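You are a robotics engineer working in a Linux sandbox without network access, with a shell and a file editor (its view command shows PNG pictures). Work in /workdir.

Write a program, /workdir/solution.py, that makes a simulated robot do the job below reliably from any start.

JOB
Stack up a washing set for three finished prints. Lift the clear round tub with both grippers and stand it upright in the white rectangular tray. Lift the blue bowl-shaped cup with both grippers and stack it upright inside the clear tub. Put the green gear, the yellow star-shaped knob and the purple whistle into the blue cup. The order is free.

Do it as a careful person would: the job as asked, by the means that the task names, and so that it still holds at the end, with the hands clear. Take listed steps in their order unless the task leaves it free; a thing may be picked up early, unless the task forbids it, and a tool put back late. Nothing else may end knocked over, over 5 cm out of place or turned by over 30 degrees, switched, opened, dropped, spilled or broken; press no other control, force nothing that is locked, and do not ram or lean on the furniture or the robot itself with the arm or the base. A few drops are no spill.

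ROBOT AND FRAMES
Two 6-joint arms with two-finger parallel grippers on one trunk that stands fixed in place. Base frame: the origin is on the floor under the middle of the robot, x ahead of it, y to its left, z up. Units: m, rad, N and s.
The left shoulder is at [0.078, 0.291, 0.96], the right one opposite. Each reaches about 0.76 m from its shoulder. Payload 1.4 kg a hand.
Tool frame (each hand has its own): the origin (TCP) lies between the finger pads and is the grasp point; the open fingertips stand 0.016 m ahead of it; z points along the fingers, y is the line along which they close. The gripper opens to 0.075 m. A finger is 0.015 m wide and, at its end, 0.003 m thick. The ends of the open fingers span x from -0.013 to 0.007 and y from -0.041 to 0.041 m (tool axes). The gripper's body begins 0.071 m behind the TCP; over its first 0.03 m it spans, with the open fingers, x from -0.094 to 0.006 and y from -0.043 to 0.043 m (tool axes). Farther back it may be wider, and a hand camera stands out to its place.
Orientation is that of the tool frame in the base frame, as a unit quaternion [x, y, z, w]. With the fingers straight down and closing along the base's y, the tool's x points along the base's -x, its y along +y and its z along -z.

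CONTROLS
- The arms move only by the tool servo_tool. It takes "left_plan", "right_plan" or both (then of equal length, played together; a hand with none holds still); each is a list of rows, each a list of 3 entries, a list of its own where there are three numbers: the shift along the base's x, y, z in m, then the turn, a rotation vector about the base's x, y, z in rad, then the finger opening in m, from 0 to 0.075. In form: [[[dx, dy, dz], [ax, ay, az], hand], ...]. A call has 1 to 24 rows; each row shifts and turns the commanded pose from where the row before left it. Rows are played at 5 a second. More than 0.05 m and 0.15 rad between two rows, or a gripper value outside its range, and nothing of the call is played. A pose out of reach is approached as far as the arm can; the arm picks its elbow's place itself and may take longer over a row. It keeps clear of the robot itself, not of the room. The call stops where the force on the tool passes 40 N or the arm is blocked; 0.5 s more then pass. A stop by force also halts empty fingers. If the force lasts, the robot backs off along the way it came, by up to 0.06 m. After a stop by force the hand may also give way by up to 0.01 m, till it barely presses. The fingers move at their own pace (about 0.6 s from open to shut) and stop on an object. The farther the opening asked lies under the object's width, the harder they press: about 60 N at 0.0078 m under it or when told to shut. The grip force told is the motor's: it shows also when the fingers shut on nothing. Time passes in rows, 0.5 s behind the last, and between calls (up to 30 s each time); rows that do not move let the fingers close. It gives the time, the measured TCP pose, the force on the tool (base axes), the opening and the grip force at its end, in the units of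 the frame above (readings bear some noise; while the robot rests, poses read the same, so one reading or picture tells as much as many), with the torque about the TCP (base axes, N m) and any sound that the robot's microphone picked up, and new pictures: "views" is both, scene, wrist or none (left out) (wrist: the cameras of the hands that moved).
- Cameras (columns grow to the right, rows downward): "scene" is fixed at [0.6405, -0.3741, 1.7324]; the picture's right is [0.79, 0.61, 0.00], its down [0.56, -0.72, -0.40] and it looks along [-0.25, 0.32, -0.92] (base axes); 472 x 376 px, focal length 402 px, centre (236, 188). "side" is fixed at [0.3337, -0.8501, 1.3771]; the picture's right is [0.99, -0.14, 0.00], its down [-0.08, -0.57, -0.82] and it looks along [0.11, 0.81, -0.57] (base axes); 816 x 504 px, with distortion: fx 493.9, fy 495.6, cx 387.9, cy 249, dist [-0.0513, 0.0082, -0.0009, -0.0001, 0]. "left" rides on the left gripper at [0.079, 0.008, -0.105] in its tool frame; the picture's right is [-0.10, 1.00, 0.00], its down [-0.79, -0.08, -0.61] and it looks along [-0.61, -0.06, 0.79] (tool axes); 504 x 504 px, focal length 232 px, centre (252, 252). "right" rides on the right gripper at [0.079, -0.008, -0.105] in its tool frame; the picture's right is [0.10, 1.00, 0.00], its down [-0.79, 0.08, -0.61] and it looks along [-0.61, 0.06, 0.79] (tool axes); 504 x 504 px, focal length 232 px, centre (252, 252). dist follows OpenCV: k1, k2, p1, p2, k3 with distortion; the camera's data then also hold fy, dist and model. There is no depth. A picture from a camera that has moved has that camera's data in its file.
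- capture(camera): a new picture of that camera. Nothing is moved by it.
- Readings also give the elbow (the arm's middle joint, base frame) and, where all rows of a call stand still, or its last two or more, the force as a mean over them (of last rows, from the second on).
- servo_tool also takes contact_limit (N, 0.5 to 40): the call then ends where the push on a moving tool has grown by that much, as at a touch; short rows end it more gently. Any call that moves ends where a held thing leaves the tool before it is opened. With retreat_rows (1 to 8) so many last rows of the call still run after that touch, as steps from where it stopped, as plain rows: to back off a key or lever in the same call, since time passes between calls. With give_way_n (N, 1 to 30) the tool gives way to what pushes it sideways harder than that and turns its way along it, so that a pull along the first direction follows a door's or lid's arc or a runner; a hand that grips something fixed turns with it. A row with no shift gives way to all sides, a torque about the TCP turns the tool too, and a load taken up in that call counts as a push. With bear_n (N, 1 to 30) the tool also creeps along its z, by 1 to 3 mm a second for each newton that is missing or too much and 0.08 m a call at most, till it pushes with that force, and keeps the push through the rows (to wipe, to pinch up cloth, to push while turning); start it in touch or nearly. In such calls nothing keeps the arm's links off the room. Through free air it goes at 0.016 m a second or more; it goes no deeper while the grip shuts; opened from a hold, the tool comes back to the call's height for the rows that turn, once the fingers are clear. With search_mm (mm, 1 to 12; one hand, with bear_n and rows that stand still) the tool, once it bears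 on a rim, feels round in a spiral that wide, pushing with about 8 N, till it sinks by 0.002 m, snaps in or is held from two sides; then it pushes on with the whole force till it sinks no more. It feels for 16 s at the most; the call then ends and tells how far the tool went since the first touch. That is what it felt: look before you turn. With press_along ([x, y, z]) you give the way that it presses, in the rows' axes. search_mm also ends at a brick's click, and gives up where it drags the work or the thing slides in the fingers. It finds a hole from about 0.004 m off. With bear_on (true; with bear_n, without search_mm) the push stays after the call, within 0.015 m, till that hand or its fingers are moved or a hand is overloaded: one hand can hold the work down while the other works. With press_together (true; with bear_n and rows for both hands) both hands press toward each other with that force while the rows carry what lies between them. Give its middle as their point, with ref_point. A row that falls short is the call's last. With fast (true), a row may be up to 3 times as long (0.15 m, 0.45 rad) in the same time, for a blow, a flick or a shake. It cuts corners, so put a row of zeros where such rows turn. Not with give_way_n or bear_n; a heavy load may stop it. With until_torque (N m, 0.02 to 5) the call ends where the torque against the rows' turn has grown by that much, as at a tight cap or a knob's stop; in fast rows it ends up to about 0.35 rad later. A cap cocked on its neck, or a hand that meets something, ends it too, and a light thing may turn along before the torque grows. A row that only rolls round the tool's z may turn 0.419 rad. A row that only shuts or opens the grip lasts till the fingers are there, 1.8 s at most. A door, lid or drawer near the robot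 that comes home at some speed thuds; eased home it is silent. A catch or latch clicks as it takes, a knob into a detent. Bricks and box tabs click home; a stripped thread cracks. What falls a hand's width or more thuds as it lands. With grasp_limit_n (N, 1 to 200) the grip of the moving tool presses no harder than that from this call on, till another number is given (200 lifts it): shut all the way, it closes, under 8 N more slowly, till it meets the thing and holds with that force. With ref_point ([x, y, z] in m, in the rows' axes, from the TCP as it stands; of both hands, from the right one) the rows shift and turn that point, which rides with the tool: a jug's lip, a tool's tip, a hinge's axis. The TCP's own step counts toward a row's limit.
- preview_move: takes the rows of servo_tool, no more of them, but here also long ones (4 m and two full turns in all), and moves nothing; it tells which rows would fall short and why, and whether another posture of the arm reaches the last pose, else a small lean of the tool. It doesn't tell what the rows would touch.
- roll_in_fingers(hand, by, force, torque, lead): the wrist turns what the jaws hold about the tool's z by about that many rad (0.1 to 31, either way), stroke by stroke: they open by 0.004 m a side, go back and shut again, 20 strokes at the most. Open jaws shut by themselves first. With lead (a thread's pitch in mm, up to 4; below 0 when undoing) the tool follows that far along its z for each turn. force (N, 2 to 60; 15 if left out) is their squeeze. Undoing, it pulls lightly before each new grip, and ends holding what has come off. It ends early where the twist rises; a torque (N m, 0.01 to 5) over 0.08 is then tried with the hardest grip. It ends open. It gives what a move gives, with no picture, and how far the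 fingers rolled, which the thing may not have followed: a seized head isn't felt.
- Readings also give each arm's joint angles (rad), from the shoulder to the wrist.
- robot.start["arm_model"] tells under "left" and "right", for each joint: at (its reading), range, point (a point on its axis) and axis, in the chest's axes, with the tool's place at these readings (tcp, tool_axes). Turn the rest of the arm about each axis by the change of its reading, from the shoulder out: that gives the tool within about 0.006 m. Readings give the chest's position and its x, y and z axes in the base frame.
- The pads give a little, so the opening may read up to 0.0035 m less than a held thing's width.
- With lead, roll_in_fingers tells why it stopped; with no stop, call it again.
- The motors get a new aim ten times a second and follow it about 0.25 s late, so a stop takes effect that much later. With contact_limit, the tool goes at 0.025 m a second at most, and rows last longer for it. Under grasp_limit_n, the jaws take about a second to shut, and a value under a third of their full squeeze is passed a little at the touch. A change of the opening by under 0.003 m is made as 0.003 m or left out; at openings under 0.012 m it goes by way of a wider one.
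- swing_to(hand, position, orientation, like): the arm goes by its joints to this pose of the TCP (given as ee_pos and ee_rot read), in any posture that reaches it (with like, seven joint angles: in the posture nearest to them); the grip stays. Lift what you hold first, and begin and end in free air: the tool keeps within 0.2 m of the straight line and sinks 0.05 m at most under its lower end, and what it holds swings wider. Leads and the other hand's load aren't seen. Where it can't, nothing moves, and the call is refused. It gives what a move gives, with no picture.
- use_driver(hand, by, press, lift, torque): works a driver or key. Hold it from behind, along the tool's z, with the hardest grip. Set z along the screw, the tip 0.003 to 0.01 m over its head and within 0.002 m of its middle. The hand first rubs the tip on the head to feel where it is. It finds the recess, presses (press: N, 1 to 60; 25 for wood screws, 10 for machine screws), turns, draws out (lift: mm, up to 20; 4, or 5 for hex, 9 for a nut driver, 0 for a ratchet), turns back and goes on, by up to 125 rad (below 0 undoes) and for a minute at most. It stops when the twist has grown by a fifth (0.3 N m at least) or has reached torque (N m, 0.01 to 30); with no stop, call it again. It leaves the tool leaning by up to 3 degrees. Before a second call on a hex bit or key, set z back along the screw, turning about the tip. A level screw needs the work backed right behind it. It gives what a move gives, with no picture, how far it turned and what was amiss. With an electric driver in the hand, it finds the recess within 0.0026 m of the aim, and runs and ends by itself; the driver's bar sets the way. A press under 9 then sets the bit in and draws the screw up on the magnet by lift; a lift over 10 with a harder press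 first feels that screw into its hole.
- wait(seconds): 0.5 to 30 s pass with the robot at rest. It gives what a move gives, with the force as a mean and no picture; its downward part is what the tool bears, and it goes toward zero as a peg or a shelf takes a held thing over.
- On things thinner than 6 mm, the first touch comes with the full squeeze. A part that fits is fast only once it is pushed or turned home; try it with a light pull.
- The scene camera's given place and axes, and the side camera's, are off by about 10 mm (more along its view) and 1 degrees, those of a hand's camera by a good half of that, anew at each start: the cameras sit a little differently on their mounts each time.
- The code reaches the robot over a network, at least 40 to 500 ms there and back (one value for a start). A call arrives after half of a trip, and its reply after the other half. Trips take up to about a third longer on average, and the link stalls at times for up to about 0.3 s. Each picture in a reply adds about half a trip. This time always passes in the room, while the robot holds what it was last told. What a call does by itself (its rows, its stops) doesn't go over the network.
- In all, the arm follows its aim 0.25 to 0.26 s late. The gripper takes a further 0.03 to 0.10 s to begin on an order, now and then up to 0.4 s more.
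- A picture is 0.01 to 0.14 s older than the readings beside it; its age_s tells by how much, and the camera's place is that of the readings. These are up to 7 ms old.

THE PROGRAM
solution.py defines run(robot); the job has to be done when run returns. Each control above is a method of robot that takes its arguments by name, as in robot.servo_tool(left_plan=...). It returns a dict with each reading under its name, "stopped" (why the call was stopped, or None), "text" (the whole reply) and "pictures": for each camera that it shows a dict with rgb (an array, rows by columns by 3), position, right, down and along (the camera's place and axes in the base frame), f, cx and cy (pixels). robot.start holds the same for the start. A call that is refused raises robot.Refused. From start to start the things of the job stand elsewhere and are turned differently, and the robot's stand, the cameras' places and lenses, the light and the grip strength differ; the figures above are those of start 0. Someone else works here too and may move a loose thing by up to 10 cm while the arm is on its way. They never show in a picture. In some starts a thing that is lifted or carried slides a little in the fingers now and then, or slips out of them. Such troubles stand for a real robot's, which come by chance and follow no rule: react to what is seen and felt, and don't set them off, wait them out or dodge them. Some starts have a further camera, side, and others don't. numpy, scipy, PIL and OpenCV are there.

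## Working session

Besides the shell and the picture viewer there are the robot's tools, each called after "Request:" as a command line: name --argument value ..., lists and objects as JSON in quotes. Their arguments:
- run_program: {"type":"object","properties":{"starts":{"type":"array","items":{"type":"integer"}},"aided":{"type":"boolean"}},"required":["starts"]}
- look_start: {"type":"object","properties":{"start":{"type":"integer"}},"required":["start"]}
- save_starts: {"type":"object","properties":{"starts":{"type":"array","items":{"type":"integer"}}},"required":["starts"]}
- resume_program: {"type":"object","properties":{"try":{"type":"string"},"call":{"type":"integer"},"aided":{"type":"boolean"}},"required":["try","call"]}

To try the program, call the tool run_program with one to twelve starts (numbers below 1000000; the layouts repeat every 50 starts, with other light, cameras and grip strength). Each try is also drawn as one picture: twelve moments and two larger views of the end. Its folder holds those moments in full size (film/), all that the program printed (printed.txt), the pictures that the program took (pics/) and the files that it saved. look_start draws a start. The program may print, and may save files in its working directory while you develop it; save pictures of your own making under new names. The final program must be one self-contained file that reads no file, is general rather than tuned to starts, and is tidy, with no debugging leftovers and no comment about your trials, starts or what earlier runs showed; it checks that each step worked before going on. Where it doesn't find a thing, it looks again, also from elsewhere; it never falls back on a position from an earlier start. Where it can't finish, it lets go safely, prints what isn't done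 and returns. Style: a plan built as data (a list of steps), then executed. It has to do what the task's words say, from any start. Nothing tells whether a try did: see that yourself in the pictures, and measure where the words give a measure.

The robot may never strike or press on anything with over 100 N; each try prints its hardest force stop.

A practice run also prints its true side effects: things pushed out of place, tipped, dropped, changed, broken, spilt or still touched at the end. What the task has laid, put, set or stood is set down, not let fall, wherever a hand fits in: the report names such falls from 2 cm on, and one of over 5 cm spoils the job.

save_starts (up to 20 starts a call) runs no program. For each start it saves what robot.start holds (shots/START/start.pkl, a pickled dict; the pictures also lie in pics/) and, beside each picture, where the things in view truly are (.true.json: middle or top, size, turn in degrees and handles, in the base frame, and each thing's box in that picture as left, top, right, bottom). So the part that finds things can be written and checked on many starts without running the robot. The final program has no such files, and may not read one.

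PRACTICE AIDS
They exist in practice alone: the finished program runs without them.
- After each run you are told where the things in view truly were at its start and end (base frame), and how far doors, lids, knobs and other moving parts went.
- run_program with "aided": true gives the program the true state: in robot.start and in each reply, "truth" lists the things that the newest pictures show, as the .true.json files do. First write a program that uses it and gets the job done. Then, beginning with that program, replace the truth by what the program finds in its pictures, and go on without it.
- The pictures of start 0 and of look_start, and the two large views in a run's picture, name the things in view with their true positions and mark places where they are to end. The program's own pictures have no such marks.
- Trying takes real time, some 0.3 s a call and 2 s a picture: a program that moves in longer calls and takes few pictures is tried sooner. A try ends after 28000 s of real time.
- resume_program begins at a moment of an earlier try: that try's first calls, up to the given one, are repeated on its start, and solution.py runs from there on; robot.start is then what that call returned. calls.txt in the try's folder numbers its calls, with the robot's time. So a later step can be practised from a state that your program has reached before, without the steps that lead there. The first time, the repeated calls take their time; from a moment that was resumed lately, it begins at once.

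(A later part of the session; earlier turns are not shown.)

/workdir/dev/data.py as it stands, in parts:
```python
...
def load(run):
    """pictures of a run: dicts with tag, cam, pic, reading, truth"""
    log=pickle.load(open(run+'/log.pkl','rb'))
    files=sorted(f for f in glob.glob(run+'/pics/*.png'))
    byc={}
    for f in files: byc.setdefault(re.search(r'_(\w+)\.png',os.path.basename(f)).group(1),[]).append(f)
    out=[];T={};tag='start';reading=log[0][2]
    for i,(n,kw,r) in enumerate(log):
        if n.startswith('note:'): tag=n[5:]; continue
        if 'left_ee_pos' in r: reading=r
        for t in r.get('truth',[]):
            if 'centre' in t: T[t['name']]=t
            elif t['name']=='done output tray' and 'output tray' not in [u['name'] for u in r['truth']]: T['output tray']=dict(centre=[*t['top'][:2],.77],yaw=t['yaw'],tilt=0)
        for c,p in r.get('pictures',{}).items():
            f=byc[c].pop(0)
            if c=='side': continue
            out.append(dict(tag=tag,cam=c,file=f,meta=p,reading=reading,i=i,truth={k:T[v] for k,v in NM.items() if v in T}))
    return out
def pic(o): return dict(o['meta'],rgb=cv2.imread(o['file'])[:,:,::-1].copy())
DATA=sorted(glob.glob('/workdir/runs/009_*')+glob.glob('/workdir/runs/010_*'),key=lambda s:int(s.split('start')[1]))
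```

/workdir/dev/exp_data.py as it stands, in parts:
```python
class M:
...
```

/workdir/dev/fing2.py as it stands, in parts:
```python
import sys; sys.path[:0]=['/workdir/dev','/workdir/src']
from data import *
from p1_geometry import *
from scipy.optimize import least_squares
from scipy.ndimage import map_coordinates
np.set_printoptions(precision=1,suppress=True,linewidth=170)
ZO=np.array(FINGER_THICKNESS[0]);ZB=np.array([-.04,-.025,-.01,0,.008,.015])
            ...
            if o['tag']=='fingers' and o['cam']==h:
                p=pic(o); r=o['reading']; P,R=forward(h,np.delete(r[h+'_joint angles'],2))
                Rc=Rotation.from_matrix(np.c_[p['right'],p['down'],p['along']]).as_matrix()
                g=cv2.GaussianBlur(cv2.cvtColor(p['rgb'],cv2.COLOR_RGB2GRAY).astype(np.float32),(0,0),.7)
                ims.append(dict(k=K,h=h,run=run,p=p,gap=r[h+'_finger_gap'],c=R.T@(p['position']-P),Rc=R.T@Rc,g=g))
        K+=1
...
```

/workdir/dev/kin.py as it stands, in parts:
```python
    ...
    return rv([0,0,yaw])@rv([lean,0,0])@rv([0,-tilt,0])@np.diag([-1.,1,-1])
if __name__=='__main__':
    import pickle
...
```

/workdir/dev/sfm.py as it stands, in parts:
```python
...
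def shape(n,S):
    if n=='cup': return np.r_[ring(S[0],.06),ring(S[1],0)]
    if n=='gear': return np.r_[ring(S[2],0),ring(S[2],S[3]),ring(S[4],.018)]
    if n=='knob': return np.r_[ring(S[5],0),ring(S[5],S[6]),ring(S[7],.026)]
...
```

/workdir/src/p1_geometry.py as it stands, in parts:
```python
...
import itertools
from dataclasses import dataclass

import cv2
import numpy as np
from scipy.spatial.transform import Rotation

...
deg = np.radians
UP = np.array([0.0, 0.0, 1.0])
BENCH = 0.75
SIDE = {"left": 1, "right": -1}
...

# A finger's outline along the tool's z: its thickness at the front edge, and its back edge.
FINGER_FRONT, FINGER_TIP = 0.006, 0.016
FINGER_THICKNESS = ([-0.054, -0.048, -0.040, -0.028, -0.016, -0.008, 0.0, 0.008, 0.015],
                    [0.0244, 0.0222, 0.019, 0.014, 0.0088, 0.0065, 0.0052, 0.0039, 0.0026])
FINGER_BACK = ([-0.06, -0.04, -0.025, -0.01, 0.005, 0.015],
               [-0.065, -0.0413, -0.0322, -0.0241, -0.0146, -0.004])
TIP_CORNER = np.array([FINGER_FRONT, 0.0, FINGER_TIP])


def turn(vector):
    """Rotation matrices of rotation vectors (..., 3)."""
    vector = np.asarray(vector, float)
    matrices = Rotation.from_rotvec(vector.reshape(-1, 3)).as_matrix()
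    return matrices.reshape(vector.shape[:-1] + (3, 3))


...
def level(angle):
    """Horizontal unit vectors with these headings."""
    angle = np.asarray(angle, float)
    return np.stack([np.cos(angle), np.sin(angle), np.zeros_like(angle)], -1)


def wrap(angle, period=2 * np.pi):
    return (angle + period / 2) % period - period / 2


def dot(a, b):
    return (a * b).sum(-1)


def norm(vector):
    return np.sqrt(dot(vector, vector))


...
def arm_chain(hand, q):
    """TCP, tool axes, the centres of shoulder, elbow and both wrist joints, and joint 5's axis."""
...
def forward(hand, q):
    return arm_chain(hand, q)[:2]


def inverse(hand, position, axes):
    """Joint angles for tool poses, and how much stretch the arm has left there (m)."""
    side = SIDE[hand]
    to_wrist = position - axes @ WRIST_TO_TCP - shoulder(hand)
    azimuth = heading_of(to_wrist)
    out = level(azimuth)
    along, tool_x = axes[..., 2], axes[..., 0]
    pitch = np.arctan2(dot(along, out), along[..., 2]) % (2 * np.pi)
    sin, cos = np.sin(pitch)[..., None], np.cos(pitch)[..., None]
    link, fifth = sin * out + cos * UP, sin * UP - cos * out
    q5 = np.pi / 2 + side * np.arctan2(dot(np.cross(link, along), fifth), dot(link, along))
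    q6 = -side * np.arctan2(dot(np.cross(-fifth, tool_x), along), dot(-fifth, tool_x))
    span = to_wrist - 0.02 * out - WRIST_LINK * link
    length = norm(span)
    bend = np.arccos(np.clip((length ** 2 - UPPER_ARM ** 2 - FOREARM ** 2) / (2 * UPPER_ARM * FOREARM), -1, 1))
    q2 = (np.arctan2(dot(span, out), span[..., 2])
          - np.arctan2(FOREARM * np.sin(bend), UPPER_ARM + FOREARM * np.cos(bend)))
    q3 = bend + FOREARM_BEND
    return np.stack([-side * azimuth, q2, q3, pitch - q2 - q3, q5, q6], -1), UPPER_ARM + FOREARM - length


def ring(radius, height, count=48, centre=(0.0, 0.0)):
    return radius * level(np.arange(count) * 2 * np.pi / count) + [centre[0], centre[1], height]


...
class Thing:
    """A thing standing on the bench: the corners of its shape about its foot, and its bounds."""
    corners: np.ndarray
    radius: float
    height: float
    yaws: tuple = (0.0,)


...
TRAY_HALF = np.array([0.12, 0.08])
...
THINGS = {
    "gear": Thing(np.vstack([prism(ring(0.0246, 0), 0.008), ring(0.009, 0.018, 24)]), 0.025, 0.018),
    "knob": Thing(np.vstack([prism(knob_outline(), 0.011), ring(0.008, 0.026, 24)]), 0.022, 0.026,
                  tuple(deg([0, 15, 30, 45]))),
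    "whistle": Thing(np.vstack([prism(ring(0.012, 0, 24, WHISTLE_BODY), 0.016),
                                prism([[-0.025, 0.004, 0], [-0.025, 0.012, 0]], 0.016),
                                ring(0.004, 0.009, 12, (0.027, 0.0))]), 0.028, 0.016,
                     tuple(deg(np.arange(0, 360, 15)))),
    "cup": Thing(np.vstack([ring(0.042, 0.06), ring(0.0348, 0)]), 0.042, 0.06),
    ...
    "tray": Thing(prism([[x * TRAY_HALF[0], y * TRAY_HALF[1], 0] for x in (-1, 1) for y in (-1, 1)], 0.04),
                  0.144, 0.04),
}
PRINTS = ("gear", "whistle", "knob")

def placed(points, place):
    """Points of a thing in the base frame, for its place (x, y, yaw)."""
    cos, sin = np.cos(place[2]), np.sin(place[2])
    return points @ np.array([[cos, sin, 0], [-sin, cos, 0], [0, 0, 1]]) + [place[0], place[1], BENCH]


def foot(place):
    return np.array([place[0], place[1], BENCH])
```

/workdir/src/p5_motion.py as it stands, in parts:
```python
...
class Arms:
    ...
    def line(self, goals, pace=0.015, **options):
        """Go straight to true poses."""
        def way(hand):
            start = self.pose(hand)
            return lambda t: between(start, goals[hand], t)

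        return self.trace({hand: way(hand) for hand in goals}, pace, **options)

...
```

```bash
cd /workdir && python - <<'EOF'
s=open('src/p1_geometry.py').read()
a=s.index("# A finger's outline"); b=s.index("def turn(vector)")
s=s[:a]+'''# A finger's outline along the tool's z: its thickness at the front edge, and its back edge.
FINGER_FRONT, FINGER_TIP = 0.006, 0.016
FINGER_THICKNESS = ([-0.054, -0.048, -0.040, -0.028, -0.016, -0.008, 0.0, 0.008, 0.015],
                    [0.0244, 0.0223, 0.019, 0.014, 0.0088, 0.0065, 0.0053, 0.0038, 0.0026])
FINGER_BACK = ([-0.06, -0.04, -0.025, -0.01, 0.0, 0.008, 0.015],
               [-0.065, -0.0446, -0.0333, -0.0243, -0.0176, -0.0106, -0.0042])
TIP_CORNER = np.array([FINGER_FRONT, 0.0, FINGER_TIP])
HAND_CAMERA = np.array([0.085, 0.0, -0.11])


'''+s[b:]
a=s.index("def placed(")
s=s[:a]+'''def placed(points, place):
    """Points of a thing in the base frame, for its place (x, y, yaw)."""
    cos, sin = np.cos(place[2]), np.sin(place[2])
    return points @ np.array([[cos, sin, 0], [-sin, cos, 0], [0, 0, 1]]) + foot(place)


def foot(place):
    return np.array([place[0], place[1], BENCH])


def finger_edges(side, opening, z):
    """Points at these depths on a finger's inner front, outer front and inner back edge."""
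    inner, front = np.full(len(z), side * opening / 2), np.full(len(z), FINGER_FRONT)
    return (np.c_[front, inner, z], np.c_[front, inner + side * np.interp(z, *FINGER_THICKNESS), z],
            np.c_[np.interp(z, *FINGER_BACK), inner, z])


def gripper_parts(opening):
    """Points on the two fingers and on the gripper's body, in the tool frame."""
    fingers = [np.vstack(finger_edges(side, opening, np.linspace(-0.06, FINGER_TIP, 20))) for side in (-1, 1)]
    half = max(0.043, opening / 2 + 0.026)
    body = itertools.product(np.linspace(-0.094, 0.006, 5), np.linspace(-half, half, 5), (-0.071, -0.1))
    return fingers + [np.array(list(body))]


def fit(misfit, mean, covariance, start=None, scales=(8, 4, 2, 1.5, 1.5)):
    """Robust least squares with a Gaussian prior: the estimate, its covariance and its misfits."""
    prior = np.linalg.inv(covariance)
    estimate = np.array(mean if start is None else start, float)
    for scale in scales:
        residuals = misfit(estimate)
        slopes = np.array([misfit(estimate + step) - residuals for step in 1e-5 * np.eye(len(estimate))]) / 1e-5
        weighted = slopes / (1 + (residuals / scale) ** 2)
        information = prior + weighted @ slopes.T
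        estimate -= np.linalg.solve(information, weighted @ residuals + prior @ (estimate - mean))
    return estimate, np.linalg.inv(information), misfit(estimate)


'''
s=s.replace("from dataclasses import dataclass\n","from dataclasses import dataclass, replace\n").replace("from scipy.spatial.transform import Rotation","from scipy.ndimage import map_coordinates\nfrom scipy.spatial.transform import Rotation")
open('src/p1_geometry.py','w').write(s)
EOF
cat > src/p2_vision.py <<'EOF'
# ---------------------------------------------------------------- finding things in a picture

DIRECTIONS = level(np.arange(24) * np.pi / 12)[:, :2]
WORKSPACE = np.array([[0.2, -0.7], [1.0, 0.7]])


@dataclass(frozen=True)
class Camera:
    position: np.ndarray
    axes: np.ndarray
    focal: float
    centre: np.ndarray

    @classmethod
    def of(cls, picture):
        axes = Rotation.from_matrix(np.c_[picture["right"], picture["down"], picture["along"]]).as_matrix()
        return cls(np.array(picture["position"], float), axes, picture["f"],
                   np.array([picture["cx"], picture["cy"]]) - 0.5)

    def nudged(self, error):
        return replace(self, position=self.position + error[:3], axes=turn(error[3:]) @ self.axes)

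    def riding_on(self, position, axes):
        return replace(self, position=position + axes @ self.position, axes=axes @ self.axes)

    def depth(self, points):
        return (points - self.position) @ self.axes[:, 2]

    def project(self, points):
        seen = (points - self.position) @ self.axes
        return seen[..., :2] / np.maximum(seen[..., 2:], 1e-3) * self.focal + self.centre

    def on_plane(self, pixel, height):
        ray = self.axes @ np.r_[(pixel - self.centre) / self.focal, 1]
        return self.position + ray * (height - self.position[2]) / min(ray[2], -1e-3)

    def blur(self, points):
        """How exactly, in pixels, a modelled outline can be expected to show at these points."""
        return np.hypot(1.0, 0.0009 * self.focal / np.maximum(self.depth(points), 0.03))


@dataclass(frozen=True)
class Colour:
    """Ranges of hue, saturation and value to try, and channel weights that set it off from the bench."""
    ranges: tuple
    weights: tuple


COLOURS = {
    "cup": Colour([((200, s, 0.12), (240, 1, 1)) for s in (0.2, 0.45)], (-1, 0, 1)),
    "gear": Colour([((120, s, 0.12), (166, 1, 1)) for s in (0.15, 0.35)], (-0.5, 1, -0.5)),
    "knob": Colour([((38, s, 0.25), (70, 1, 1)) for s in (0.1, 0.45)], (0.5, 0.5, -0.6)),
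    "whistle": Colour([((260, s, 0.1), (320, 1, 1)) for s in (0.15, 0.35)], (0.5, -1, 0.5)),
    "tray": Colour([((0, 0, v), (360, 0.27, 1)) for v in (0.5, 0.65, 0.8)], (0.3, 0.3, 0.3)),
}


def sample(image, pixels, outside):
    return map_coordinates(image, [pixels[..., 1], pixels[..., 0]], order=1, cval=outside)


def fill_hull(mask, pixels):
    cv2.fillConvexPoly(mask, cv2.convexHull(np.clip(pixels, -5000, 5000).astype(np.int32)), 1)


def hull_area(pixels):
    return cv2.contourArea(cv2.convexHull(pixels.astype(np.float32)))


def cover_arm(mask, camera, hand, q, opening):
    """Mark the pixels that this arm may hide."""
    position, axes, joints, _ = arm_chain(hand, q)
    for part in gripper_parts(opening):
        points = position + part @ axes.T
        if camera.depth(points).min() > 0.02:
            fill_hull(mask, camera.project(points))
    motor, lens = position + axes @ [-0.044, 0, -0.12], position + axes @ HAND_CAMERA
    links = [*zip(joints, joints[1:], (0.05, 0.065, 0.06)), (joints[-1], motor, 0.04), (motor, lens, 0.02)]
    for start, end, radius in links:
        centres = np.linspace(start, end, 12)
        for pixel, depth in zip(camera.project(centres), camera.depth(centres)):
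            if depth > 1.5 * radius:
                cv2.circle(mask, tuple(pixel.astype(int).tolist()), int(radius * camera.focal / depth), 1, -1)


class Picture:
    """A picture, and which of its pixels the robot or what it holds may hide."""

    def __init__(self, rgb, hidden):
        self.rgb = rgb.astype(np.float32)
        self.hsv = cv2.cvtColor(cv2.GaussianBlur(self.rgb, (0, 0), 0.8) / 255.01, cv2.COLOR_RGB2HSV)
        self.light = np.log(cv2.GaussianBlur(self.rgb.mean(2), (0, 0), 0.6) + 15)
        self.hidden = cv2.dilate(np.pad(hidden[1:-1, 1:-1], 1, constant_values=1), np.ones((5, 5))).astype(np.float32)

    def shows(self, pixels):
        return sample(self.hidden, pixels, 1) < 0.5

    def patches(self, name):
        """The outlines of the patches that have this thing's colour, to a quarter of a pixel."""
        colour = COLOURS[name]
        strength = self.rgb @ np.float32(colour.weights)
        for low, high in colour.ranges:
            mask = cv2.inRange(self.hsv, np.float32(low), np.float32(high))
            if name == "tray":
                mask[self.hidden > 0] = 0
            _, labels, boxes, _ = cv2.connectedComponentsWithStats(mask)
            for label in np.flatnonzero(boxes[1:, 4] >= 20) + 1:
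                corner = np.maximum(boxes[label, :2] - 5, 0)
                end = boxes[label, :2] + boxes[label, 2:4] + 5
                window = np.s_[corner[1]:end[1], corner[0]:end[0]]
                own = np.uint8(labels[window] == label)
                near = cv2.dilate(own, np.ones((3, 3))) > 0
                if near.all():
                    continue
                excess = np.maximum(strength[window] - np.median(strength[window][~near]), 0) * near
                peak = np.maximum(cv2.dilate(cv2.blur(excess, (2, 2)), np.ones((5, 5))), 8)
                share = np.maximum(excess / peak, cv2.erode(own, np.ones((3, 3))))
                fine = np.uint8(cv2.resize(share, None, fx=4, fy=4) > 0.5)
                outlines = cv2.findContours(fine, cv2.RETR_EXTERNAL, cv2.CHAIN_APPROX_SIMPLE)[0]
                if outlines:
                    yield (max(outlines, key=cv2.contourArea)[:, 0] + 0.5) / 4 - 0.5 + corner


@dataclass(frozen=True)
class Sighting:
    """A thing in a picture: its place, and its misfits as a function of camera and place."""
    place: np.ndarray
    misfit: callable
    quality: float


def agreement(residuals, expected):
    """1 if as many outline points as expected fit exactly, 0 if none fits."""
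    return np.exp(-(residuals / 1.5) ** 2).sum() / expected


def match_patch(picture, camera, name, outline):
    """The thing's best fit to the extents of a colour patch, or None if it cannot be this thing."""
    thing = THINGS[name]
    centre = camera.on_plane((outline.min(0) + outline.max(0)) / 2, BENCH + thing.height / 2)
    if (centre[:2] < WORKSPACE[0]).any() or (centre[:2] > WORKSPACE[1]).any():
        return None
    if not 0.35 < hull_area(outline) / hull_area(camera.project(thing.corners + foot(centre))) < 1.7:
        return None
    extents = outline @ DIRECTIONS.T
    shown = picture.shows(outline[extents.argmax(0)])
    if shown.sum() < 11:
        return None
    directions, extents, blur = DIRECTIONS[shown], extents.max(0)[shown], camera.blur(centre)

    def misfit(lens, place):
        return ((lens.project(placed(thing.corners, place)) @ directions.T).max(0) - extents) / blur

    def refined(start, scales):
        place, _, residuals = fit(lambda place: misfit(camera, place), start, np.diag([0.05, 0.05, 0.3]) ** 2,
                                  scales=scales)
        return Sighting(place, misfit, agreement(residuals, max(len(residuals), 15)))

    rough = max((refined(np.r_[centre[:2], yaw], (30, 6)) for yaw in thing.yaws), key=lambda found: found.quality)
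    return refined(rough.place, (3, 1.5, 1.5))


def strongest(picture, pixels, normals, reach, respond):
    """Where along its normal each pixel meets the strongest response, and that response."""
    offsets = np.arange(-reach, reach + 0.1, 0.25)
    along = pixels[:, None] + offsets[:, None] * normals[:, None]
    responses = respond(lambda shift: sample(picture.light, along + shift * normals[:, None], 0))
    best = responses.argmax(1)
    inner = (best > 0) & (best < len(offsets) - 1)
    return pixels + offsets[best, None] * normals, responses.max(1) * inner


def normals_of(pixels, ahead, beside):
    """Unit normals to an outline, given pixels ahead on it and pixels to the side that they are to face."""
    normals = (ahead - pixels)[:, ::-1] * [1, -1]
    return normals * (np.sign(dot(normals, beside - pixels)) / (norm(normals) + 1e-9))[:, None]


def rim_of(name):
    """Points on the tub's or the tray's rim, and the outward direction at each."""
    if name == "tub":
        return ring(0.0592, 0.0895), ring(1.0, 0.0)
    outward = level(np.repeat(np.arange(4) * np.pi / 2, 12))
    along = np.tile(np.linspace(-0.9, 0.9, 12), 4)[:, None] * np.cross(UP, outward)
    return (outward + along) * np.r_[TRAY_HALF, 0] + 0.04 * UP, outward


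def trace_rim(picture, camera, name, place):
    """Fit a rim near this place: the tub's shows as a bright line, the tray's as a drop in brightness."""
    rim, outward = rim_of(name)
    for slack in (0.008, 0.003):
        points = placed(rim, place)
        pixels = camera.project(points)
        normals = normals_of(pixels, camera.project(placed(rim + 0.002 * np.cross(UP, outward), place)),
                             camera.project(placed(rim + 0.002 * outward, place)))
        scale = camera.focal / max(np.median(camera.depth(points)), 0.08)
        width = max(1.5, 0.0022 * scale)
        if name == "tub":
            met, response = strongest(picture, pixels, normals, 1 + slack * scale,
                                      lambda light: light(0) - np.maximum(light(width), light(-width)))
        else:
            met, response = strongest(picture, pixels, normals, 1 + slack * scale,
                                      lambda light: (light(-1) - light(1)) / 3)
        shown = picture.shows(pixels) & picture.shows(met)
        good = shown & (response > 0.04)
        if good.sum() < 12:
            return None

        def misfit(lens, place, good=good, met=met, normals=normals, blur=1.3 * camera.blur(points)):
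            return (dot(lens.project(placed(rim, place)) - met, normals) / blur)[good]

        place, _, residuals = fit(lambda place: misfit(camera, place), place, np.diag([0.01, 0.01, 0.1]) ** 2,
                                  scales=(3, 1.5, 1))
    return Sighting(place, misfit, agreement(2 * residuals, max(shown.sum(), 20)))


def bench_grid(step, height):
    x, y = (np.arange(low, high, step) for low, high in WORKSPACE.T)
    return np.stack(np.broadcast_arrays(x[:, None], y, height), -1)


def bright_rings(picture, camera):
    """The places where a bright ring as wide as the tub's rim shows best."""
    step, (rim, outward) = 0.002, rim_of("tub")
    grid = bench_grid(step, BENCH + rim[0, 2])
    pixels = camera.project(grid)
    light = np.pad(np.where(picture.shows(pixels), sample(picture.light, pixels, 0), np.nan), 40,
                   constant_values=np.nan).astype(np.float32)

    def at(offset):
        row, column = np.rint(offset[:2] / step).astype(int) + 40
        return light[row:row + grid.shape[0], column:column + grid.shape[1]]

    score = sum(np.fmax(np.minimum(at(point) - np.maximum(at(point + aside), at(point - aside)), 0.08), 0)
                for point, aside in zip(rim, 0.005 * outward))
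    peaks = np.flatnonzero(score == cv2.dilate(score, np.ones((9, 9))))
    return [grid.reshape(-1, 3)[peak] * [1, 1, 0] for peak in peaks[np.argsort(-score.flat[peaks])[:3]]]


def fit_mount(picture, mount, opening):
    """A hand camera's true place in the tool frame, from its dark fingers before a lighter ground."""
    z = np.linspace(-0.04, 0.012, 24)
    points, ahead, beside = [], [], []
    for side in (-1, 1):
        for edge, facing in ((1, side), (2, -side)):
            points.append(finger_edges(side, opening, z)[edge])
            ahead.append(finger_edges(side, opening, z + 0.002)[edge])
            beside.append(points[-1] + [0, 0.002 * facing, 0])
        points.append(np.tile([0.005, side * (opening / 2 + 0.001), FINGER_TIP], (4, 1)))
        ahead.append(points[-1] + [0, 0.002, 0])
        beside.append(points[-1] + [0, 0, 0.002])
    points, ahead, beside = np.vstack(points), np.vstack(ahead), np.vstack(beside)
    error, spread = np.zeros(6), np.diag([0.006] * 3 + [deg(0.35)] * 3) ** 2
    for reach in (26, 16, 10, 6, 3, 2):
        camera = mount.nudged(error)
        pixels = camera.project(points)
        normals = normals_of(pixels, camera.project(ahead), camera.project(beside))
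        met, response = strongest(picture, pixels, normals, reach,
                                  lambda light: (np.exp(light(0.75)) - np.exp(light(-0.75))) / np.exp(light(-3)))
        good = response > 0.25
        error, _, residuals = fit(lambda e: dot(mount.nudged(e).project(points) - met, normals)[good],
                                  np.zeros(6), spread, error, scales=[max(0.5, reach / 5)] * 3)
    return mount.nudged(error), agreement(2 * residuals, len(points))


EOF
python - <<'EOF'
s=open('/workdir/src/p1_geometry.py').read()
s=s.replace("                  0.144, 0.04),","                  0.144, 0.04, tuple(deg(np.arange(0, 180, 20)))),")
s=s.replace("tuple(deg(np.arange(0, 360, 15)))","tuple(deg(np.arange(0, 360, 30)))").replace("tuple(deg([0, 15, 30, 45]))","tuple(deg([0, 20, 40]))")
open('/workdir/src/p1_geometry.py','w').write(s)
EOF
cat > src/p3_model.py <<'EOF'
# ---------------------------------------------------------------- what the robot believes

GOOD_MATCH = 0.6
JOINT_OFFSET = deg([1.2, 1.2, 1.2, 3.0, 3.0, 3.0])
JOINT_PLAY = deg([0.15, 0.25, 0.25, 0.35, 0.35, 0.35])  # the part of the offsets that changes with posture
UNPLACED = np.diag([0.1, 0.1, 1.0]) ** 2


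class Model:
    """A Kalman filter over the scene camera's error, the joints' offsets and the things' places."""

    def __init__(self, start):
        sizes = {"scene": 6, **{key: 6 for hand in SIDE for key in (hand, hand + " play")}, **dict.fromkeys(THINGS, 3)}
        ends = np.cumsum(list(sizes.values()))
        self.slots = {key: slice(end - sizes[key], end) for key, end in zip(sizes, ends)}
        self.mean = np.zeros(ends[-1])
        self.covariance = np.diag(np.concatenate([[0.01, 0.01, 0.02], deg([0.8] * 3), *[JOINT_OFFSET, JOINT_PLAY] * 2,
                                                  *[np.sqrt(np.diag(UNPLACED))] * len(THINGS)]) ** 2)
        self.scene = Camera.of(start["pictures"]["scene"])
        self.mounts, self.posture = {}, {}
        for hand in SIDE:
            self.posture[hand] = np.delete(start[hand + "_joint angles"], 2)
            position, axes = forward(hand, self.posture[hand])
            self.mounts[hand] = Camera.of(start["pictures"][hand]).riding_on(-axes.T @ position, axes.T)
        self.known = set()

    def selector(self, key):
        """The matrix that takes a camera's error, or a thing's place, from the state."""
        rows = np.eye(len(self.mean))
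        return rows[self.slots[key]] + (rows[self.slots[key + " play"]] if key in SIDE else 0)

    def joint_error(self, hand):
        return self.mean[self.slots[hand]] + self.mean[self.slots[hand + " play"]]

    def place(self, name):
        return self.mean[self.slots[name]].copy()

    def camera(self, source, error=None):
        error = self.selector(source) @ self.mean if error is None else error
        if source == "scene":
            return self.scene.nudged(error)
        return self.mounts[source].riding_on(*forward(source, self.posture[source] + error))

    def relocate(self, name, place):
        """Forget where a thing was: it is now somewhere about this place."""
        slot = self.slots[name]
        self.mean[slot] = place
        self.covariance[slot, :] = self.covariance[:, slot] = 0
        self.covariance[slot, slot] = UNPLACED

    def take_posture(self, hand, joints):
        """What was learned about the joints' play fades as the arm goes elsewhere."""
        kept, slot = np.exp(-norm(joints - self.posture[hand]) / 0.8), self.slots[hand + " play"]
        self.posture[hand] = joints
        self.mean[slot] *= kept
        self.covariance[slot, :] *= kept
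        self.covariance[:, slot] *= kept
        self.covariance[slot, slot] += (1 - kept ** 2) * np.diag(JOINT_PLAY ** 2)

    def weigh(self, source, sightings):
        """The state and its covariance after these sightings, and how surprising they were."""
        select = np.vstack([self.selector(key) for key in (source, *sightings)])
        mean, covariance = select @ self.mean, select @ self.covariance @ select.T

        def misfit(estimate):
            camera = self.camera(source, estimate[:6])
            return np.concatenate([sighting.misfit(camera, place) for sighting, place
                                   in zip(sightings.values(), estimate[6:].reshape(-1, 3))])

        start = np.concatenate([mean[:6], *[sighting.place for sighting in sightings.values()]])
        start[8::3] = mean[8::3] + wrap(start[8::3] - mean[8::3], [THINGS[name].period for name in sightings])
        estimate, spread, residuals = fit(misfit, mean, covariance, start, scales=(30, 8, 3, 1.5, 1.5))
        information = np.linalg.inv(covariance)
        gain = self.covariance @ select.T @ information
        surprise = (estimate - mean) @ information @ (estimate - mean) + loss(residuals) - loss(misfit(start))
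        return self.mean + gain @ (estimate - mean), self.covariance - gain @ (covariance - spread) @ gain.T, surprise

    def update(self, source, sightings):
        """Take sightings in; a thing that shows far from where it was has been moved."""
        for name in sightings.keys() - self.known:
            self.relocate(name, sightings[name].place)
        steady = {name: sighting for name, sighting in sightings.items() if name in self.known}
        while steady and self.weigh(source, steady)[2] > 20 + 6 * len(steady):
            def surprise_without(name):
                others = {other: sighting for other, sighting in steady.items() if other != name}
                return self.weigh(source, others)[2] if others else 0

            moved = min(steady, key=surprise_without)
            self.relocate(moved, steady.pop(moved).place)
        if sightings:
            self.mean, self.covariance, _ = self.weigh(source, sightings)
            self.known.update(sightings)

    def observe(self, source, picture, wanted):
        """Find the wanted things in a picture and learn from them; returns the names of those found."""
        def best(candidates):
            return max((found for found in candidates if found and found.quality > GOOD_MATCH),
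                       key=lambda found: found.quality, default=None)

        def matches(name):
            return [match_patch(picture, camera, name, outline) for outline in picture.patches(name)
                    if name not in PRINTS or not self.within_cup(camera, outline.mean(0))]

        def rim(name, places):
            return best(trace_rim(picture, camera, name, place) for place in places)

        camera = self.camera(source)
        patches = {name: best(matches(name)) for name in ("cup", *PRINTS) if name in wanted}
        patches = {name: found for name, found in patches.items() if found}
        self.update(source, patches)

        camera, rims = self.camera(source), {}
        for name in ("tub", "tray"):
            if name in wanted:
                rims[name] = name in self.known and rim(name, [self.place(name)])
        if "tub" in rims and not rims["tub"]:
            rims["tub"] = rim("tub", bright_rings(picture, camera))
        if "tray" in rims and not rims["tray"]:
            rims["tray"] = rim("tray", [found.place for found in matches("tray") if found and found.quality > 0.25])
        rims = {name: found for name, found in rims.items() if found}
        self.update(source, rims)
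        return {*patches, *rims}

    def within_cup(self, camera, pixel):
        """Whether this pixel looks into the cup's mouth."""
        cup = THINGS["cup"]
        return "cup" in self.known and norm(camera.on_plane(pixel, BENCH + cup.height)[:2]
                                            - self.place("cup")[:2]) < cup.radius


EOF
python - <<'EOF'
s=open('/workdir/src/p1_geometry.py').read()
s=s.replace('''    yaws: tuple = (0.0,)
''','''    period: float = 1e-6  # the turn after which it looks the same

    @property
    def yaws(self):
        return np.arange(0, self.period, deg(20))
''')
s=s.replace(''' 0.022, 0.026,
                  tuple(deg([0, 20, 40]))),''',''' 0.022, 0.026, deg(60)),''')
s=s.replace(''' 0.028, 0.016,
                     tuple(deg(np.arange(0, 360, 30)))),''',''' 0.028, 0.016, deg(360)),''')
s=s.replace("tuple(deg(np.arange(0, 180, 20)))","deg(180)")
s=s.replace('''def fit(misfit''','''def loss(residuals):
    """What the robust fit below minimises."""
    return 1.5 ** 2 * np.log1p((residuals / 1.5) ** 2).sum()


def fit(misfit''')
open('/workdir/src/p1_geometry.py','w').write(s)
EOF
cat > dev/tv.py <<'EOF'
import sys,time; sys.path[:0]=['/workdir/dev']
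from data import *
exec(''.join(open(f'/workdir/src/{f}.py').read() for f in('p1_geometry','p2_vision','p3_model')))
np.set_printoptions(precision=1,suppress=True,linewidth=170)
def mk(M,o):
    r=o['reading']; p=pic(o)
    for h in SIDE: M.take_posture(h,np.delete(r[h+'_joint angles'],2))
    mask=np.zeros(p['rgb'].shape[:2],np.uint8)
    for h in SIDE: cover_arm(mask,M.camera(o['cam']),h,M.posture[h]+M.joint_error(h),r[h+'_finger_gap'])
    return Picture(p['rgb'],mask)
def draw(M,o,P,seen):
    v=P.rgb[:,:,::-1].copy(); v[P.hidden>0]=v[P.hidden>0]*.7+[0,0,50]; v=cv2.resize(v.astype(np.uint8),None,fx=2,fy=2); c=M.camera(o['cam'])
    for n in M.known:
        pts=rim_of(n)[0] if n in('tub','tray') else THINGS[n].corners
        for u in c.project(placed(pts,M.place(n))): 
            if abs(u).max()<2000: cv2.circle(v,tuple((u*2+.5).round().astype(int).tolist()),1,(0,255,0) if n in seen else (0,0,255),-1)
    cv2.putText(v,o['tag']+' '+o['file'][-14:],(5,25),0,.8,(0,255,255),2)
    return v
if __name__=='__main__':
  verbose=len(sys.argv)>1
  for run in DATA:
    if verbose and run.split('start')[1] not in sys.argv[1:]: continue
    L=load(run); log=pickle.load(open(run+'/log.pkl','rb')); M=Model(log[0][2]); t0=time.time(); done=set(); miss=[]; rel=M.relocate; moved=[]; errs=[]
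    M.relocate=lambda n,p:(moved.append((n,o['i'])) if n in M.known else 0,rel(n,p))
    for o in L:
        if o['tag']=='start': continue
        P=mk(M,o); c=o['cam']
        if o['tag']=='fingers':
            if c not in done:
                m,q=fit_mount(P,M.mounts[c],o['reading'][c+'_finger_gap'])
                if verbose: print(c,(m.position-M.mounts[c].position)*1000,round(q,2))
                M.mounts[c]=m; done.add(c)
            continue
        seen=M.observe(c,P,THINGS)
        e={n:(M.place(n)[:2]-o['truth'][n]['centre'][:2])*1000 for n in THINGS if n in seen and n in o['truth']}
        n=o['tag'].split()[-1]
        if o['tag']=='park' and len(seen)<6: miss.append(('park',set(THINGS)-seen))
        if o['tag'].startswith('hover') and c!='scene':
            if n not in seen: miss.append((n,o['i']))
            elif n in e: errs.append(f'{c[0]}{n[:2]}{norm(e[n]):.0f}')
        if verbose:
            print(o['i'],c,o['tag'],' '.join(f'{n}{v}' for n,v in e.items()))
            cv2.imwrite(f'/workdir/v/o{o["i"]:03d}.png',draw(M,o,P,seen))
    print(run[-7:],f'{time.time()-t0:.0f}s',' '.join(errs),'miss',miss,'moved',moved)
    if verbose: print([np.degrees(M.mean[M.slots[h]]) for h in SIDE],M.mean[:3]*1000,np.degrees(M.mean[3:6]))
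EOF
rm -f v/o*.png; python dev/tv.py 0
```

```text
left [ 8.5  6.3 -8.9] 0.8
right [-1.1 -2.5  3.9] 0.79Traceback (most recent call last):
  File "/workdir/dev/tv.py", line 34, in <module>
    seen=M.observe(c,P,THINGS)
  File "<string>", line 594, in observe
  File "<string>", line 575, in update
  File "<string>", line 555, in weigh
  File "<string>", line 71, in wrap
TypeError: unsupported operand type(s) for /: 'list' and 'int'
```

```bash
cd /workdir && python - <<'EOF'
s=open('src/p3_model.py').read()
s=s.replace("        start[8::3] = mean[8::3] + wrap(start[8::3] - mean[8::3], [THINGS[name].period for name in sightings])\n","        periods = np.array([THINGS[name].period for name in sightings])\n        start[8::3] = mean[8::3] + wrap(start[8::3] - mean[8::3], periods)\n")
open('src/p3_model.py','w').write(s)
EOF
python dev/tv.py 0
```

```text
left [ 8.5  6.3 -8.9] 0.8
right [-1.1 -2.5  3.9] 0.79
25 scene park gear[-13.7  19. ] knob[-12.8  18.6] whistle[-12.9  19.4] cup[-13.4  18.6] tub[-13.2  15.8] tray[-11.8  18.2]
28 left survey gear[-3.9  5. ] knob[277.2  49.4] whistle[-2.8  5.2] cup[-4.   5.2]
31 left survey knob[2.9 1.9] tub[  83.  -569.5] tray[-4.5  5.8]
37 left hover gear gear[1.7 3.9] knob[5.8 1.2] whistle[1.5 4.3] cup[0.8 6.2] tray[1.  5.4]
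43 left hover whistle gear[2.1 4.5] knob[5.5 1.4] whistle[1.9 4.8] cup[1.2 6.7] tub[3.  7.3] tray[0.8 6.2]
51 left hover cup cup[1.7 6.7] tub[3.4 7. ]
53 scene hover cup gear[3.5 2.8] knob[5.7 1. ] whistle[3.6 2.9] cup[2.8 4.4] tub[2.2 3.6] tray[2.1 3.9]
62 left hover tub gear[ 511.9 -208.1] tub[4.4 1.8] tray[3.3 2.9]
64 scene hover tub gear[5.4 2. ] knob[7.4 0.5] tub[4.9 1.2] tray[4.9 2.3]
73 left hover knob knob[6.8 0.9] tray[2.  5.9]
78 right survey gear[-0. -3.] knob[-2.2 -4.2] whistle[ 2.5 -4.2] cup[ 1.3 -4.8] tub[-1.7 -6.4] tray[-9.4  8.2]
81 right survey gear[ 1.7 -1. ] whistle[ 3.5 -2.1] cup[ 2.3 -2.4]
89 right hover knob gear[ 1.9 -0.5] knob[ 0.4 -1.1] whistle[ 3.6 -1.4] cup[ 2.6 -1.6] tub[ 0.2 -3.2]
98 right hover tub cup[ 2.6 -1.3] tub[ 0.4 -3. ]
100 scene hover tub knob[ 0.5 -0.9] whistle[ 3.7 -1.3] cup[ 2.8 -1.4] tray[-3.7 -0.7]
109 right hover cup cup[ 3.  -1.2]
111 scene hover cup knob[ 0.5 -0.6] tub[-0.4 -3.9] tray[-3.6 -0.6]
119 right hover tray 
123 scene park gear[ 2.2 -0.1] knob[ 0.5 -0.6] whistle[ 4.  -0.9] cup[ 3.1 -1.2] tub[-0.3 -3.9] tray[-3.4 -0.8]
_start0 3s lge4 lwh5 lcu7 ltu5 lkn7 rkn1 rtu3 rcu3 miss [('tray', 119)] moved [('knob', 28), ('knob', 31), ('tub', 31), ('tub', 43), ('gear', 62), ('gear', 64), ('tray', 73), ('tray', 100)]
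[array([-0.6, -0.3,  0.7, -0.8, -1.6, -0.7]), array([-1.6,  0.9, -0.6,  1.8, -2. ,  4.4])] [ -6.7 -15.9 -13.1] [ 0.2 -0.7 -0.8]
```

```bash
cd /workdir && cat > dev/tq.py <<'EOF'
import sys; sys.argv=sys.argv[:1]
exec(open('/workdir/dev/tv.py').read().split("if __name__")[0])
rec=[]
mp,tr=match_patch,trace_rim
def gate(kind,name,f,camera):
    if f is None or name not in o['truth']: return f
    t=o['truth'][name]; d=norm(f.place[:2]-t['centre'][:2]); r=f.misfit(camera,f.place)
    lim=.045 if first else .015
    rec.append(dict(run=run[-7:],i=o['i'],cam=o['cam'],kind=kind,name=name,q=f.quality,d=d,ok=d<lim,n=len(r),mm=1000*camera.depth(foot(f.place))/camera.focal,rms=np.sqrt(np.mean(r**2)),mean=r.mean(),first=first,dyaw=np.degrees(wrap(f.place[2]-deg(t['yaw']),THINGS[name].period))))
    return f if d<lim else None
match_patch=lambda p,c,n,ol:gate('patch',n,mp(p,c,n,ol),c)
trace_rim=lambda p,c,n,pl:gate('rim',n,tr(p,c,n,pl),c)
GOOD_MATCH=.5
for run in DATA:
    L=load(run); log=pickle.load(open(run+'/log.pkl','rb')); M=Model(log[0][2]); done=set(); used=set()
    for o in L:
        if o['tag']=='start': continue
        P=mk(M,o); c=o['cam']
        if o['tag']=='fingers':
            if c not in done: M.mounts[c],q=fit_mount(P,M.mounts[c],o['reading'][c+'_finger_gap']); done.add(c)
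            continue
        first=c not in used; used.add(c)
        seen=M.observe(c,P,THINGS)
        for pl in bright_rings(P,M.camera(c)): gate('ring','tub',tr(P,M.camera(c),'tub',pl),M.camera(c))
pickle.dump(rec,open('/workdir/v/rec.pkl','wb'))
import matplotlib; matplotlib.use('agg'); import matplotlib.pyplot as plt
f,ax=plt.subplots(2,4,figsize=(18,9))
for a,(k,n) in zip(ax.flat,[('patch',n) for n in('cup','gear','knob','whistle','tray')]+[('rim','tub'),('ring','tub'),('rim','tray')]):
    best={}
    for r in rec:
        if r['kind']==k and r['name']==n:
            key=(r['run'],r['i'],r['ok'])
            if key not in best or best[key]['q']<r['q']: best[key]=r
    for r in best.values(): a.plot(min(r['mm'],4),r['q'],'s' if r['cam']=='scene' else 'x' if r['first'] else '.',c='g' if r['ok'] else 'r',ms=4)
    a.set_title(k+n); a.grid(); a.set_ylim(0,1)
plt.tight_layout(); plt.savefig('/workdir/v/a.png')
EOF
python -c "import matplotlib" ; time python dev/tq.py
```

```text
Traceback (most recent call last):
  File "<string>", line 1, in <module>
    import matplotlib
ModuleNotFoundError: No module named 'matplotlib'
Traceback (most recent call last):
  File "/workdir/dev/tq.py", line 26, in <module>
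    import matplotlib; matplotlib.use('agg'); import matplotlib.pyplot as plt
    ^^^^^^^^^^^^^^^^^
ModuleNotFoundError: No module named 'matplotlib'

real	0m29.457s
user	0m29.741s
sys	0m0.938s
```

```bash
cd /workdir && python - <<'EOF'
s=open('dev/tq.py').read()
s=s[:s.index("import matplotlib")]+'''im=np.full((900,1800,3),255,np.uint8)
for j,(k,n) in enumerate([('patch',n) for n in('cup','gear','knob','whistle','tray')]+[('rim','tub'),('ring','tub'),('rim','tray')]):
    best={}; x0,y0=j%4*450+20,j//4*450+430
    for r in rec:
        if r['kind']==k and r['name']==n:
            key=(r['run'],r['i'],r['ok'])
            if key not in best or best[key]['q']<r['q']: best[key]=r
    for g in range(0,11,2): cv2.line(im,(x0,y0-g*40),(x0+400,y0-g*40),(200,)*3)
    for g in range(5): cv2.line(im,(x0+g*100,y0),(x0+g*100,y0-400),(200,)*3)
    for r in best.values(): cv2.drawMarker(im,(int(x0+min(r['mm'],4)*100),int(y0-400*r['q'])),(0,150,0) if r['ok'] else (0,0,255),cv2.MARKER_SQUARE if r['cam']=='scene' else cv2.MARKER_TILTED_CROSS if r['first'] else cv2.MARKER_DIAMOND,6)
    cv2.putText(im,k+' '+n,(x0,y0-408),0,.6,0,1)
    g=[r for r in best.values() if r['ok'] and r['q']>.6 and not r['first']]
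    print(k,n,'mean px near/scene',[np.mean([r['mean'] for r in g if (r['cam']=='scene')==s]).round(2) for s in(0,1)],'dyaw',np.median([r['dyaw'] for r in g]).round(1),np.percentile([abs(r['dyaw']) for r in g],[50,90,99]))
cv2.imwrite('/workdir/v/a.png',im)
'''
open('dev/tq.py','w').write(s)
EOF
python dev/tq.py | sed 's/np.float64//g'
```

```text
patch cup mean px near/scene [(-0.11), (-0.13)] dyaw -0.0 [0. 0. 0.]
patch gear mean px near/scene [(-0.21), (0.28)] dyaw 0.0 [0. 0. 0.]
patch knob mean px near/scene [(0.15), (-0.13)] dyaw -23.1 [28.6 29.7 29.9]
patch whistle mean px near/scene [(0.1), (0.29)] dyaw -0.1 [ 0.8  2.3 13.6]
patch tray mean px near/scene [(0.47), (0.21)] dyaw 0.5 [0.5 1.3 1.4]
rim tub mean px near/scene [(0.01), (0.18)] dyaw -0.0 [0. 0. 0.]
ring tub mean px near/scene [(0.05), (0.18)] dyaw -0.0 [0. 0. 0.]
rim tray mean px near/scene [(-0.02), (-0.24)] dyaw -0.0 [0.3 1.3 2.6]
```

View /workdir/v/a.png

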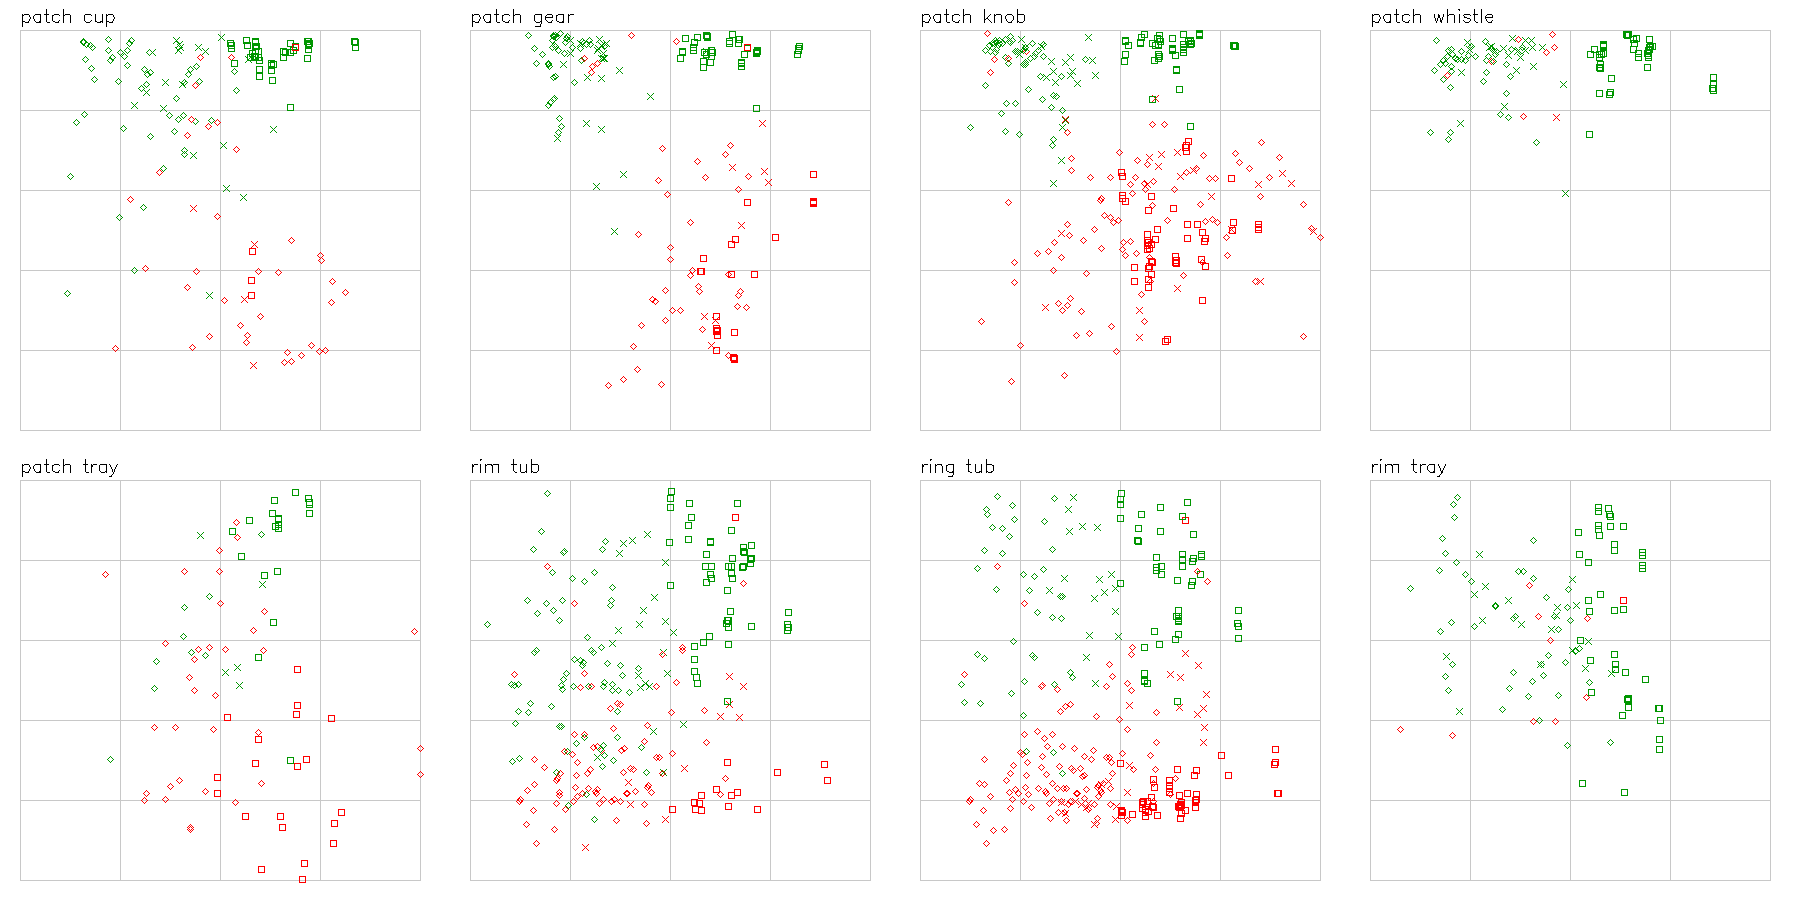

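```bash
cd /workdir && python - <<'EOF'
import pickle,sys,cv2,numpy as np
sys.path[:0]=['dev']
from data import *
rec=pickle.load(open('v/rec.pkl','rb'))
out=[]
for name,cam,k in(('tub','w',8),('tray','s',4)):
    best={}
    for r in rec:
        if r['kind']=='rim' and r['name']==name and r['ok'] and (r['cam']=='scene')==(cam=='s'):
            key=(r['run'],r['i'])
            if key not in best or best[key]['q']<r['q']: best[key]=r
    B=[]
    for r in sorted(best.values(),key=lambda r:r['q']):
        run=[d for d in DATA if d.endswith(r['run'])][0]
        o=[o for o in load(run) if o['i']==r['i']][0]
        if name=='tub' and o['tag']!='hover tub': continue
        if r['run'] in [b for b in B] and name=='tray': continue
        B.append(r['run']); im=cv2.imread(o['file'])
        if name=='tub': im=im[:260]
        else:
            p=o['meta']; v=(np.array(o['truth']['tray']['centre'])-p['position'])@np.c_[p['right'],p['down'],p['along']]; u=v[:2]/v[2]*p['f']+[p['cx'],p['cy']]
            im=cv2.resize(cv2.getRectSubPix(im,(168,174),tuple(u)),(504,520),interpolation=cv2.INTER_CUBIC)
        im=im.copy(); cv2.putText(im,f"{r['run']} {r['i']} {r['q']:.2f}",(5,250),0,.6,(0,255,255),1); out.append(im)
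        if len(B)==k: break
cv2.imwrite('v/a.png',np.vstack([np.hstack(out[i:i+4]) for i in(0,4,8)]))
EOF
```

```text
(no output)
```

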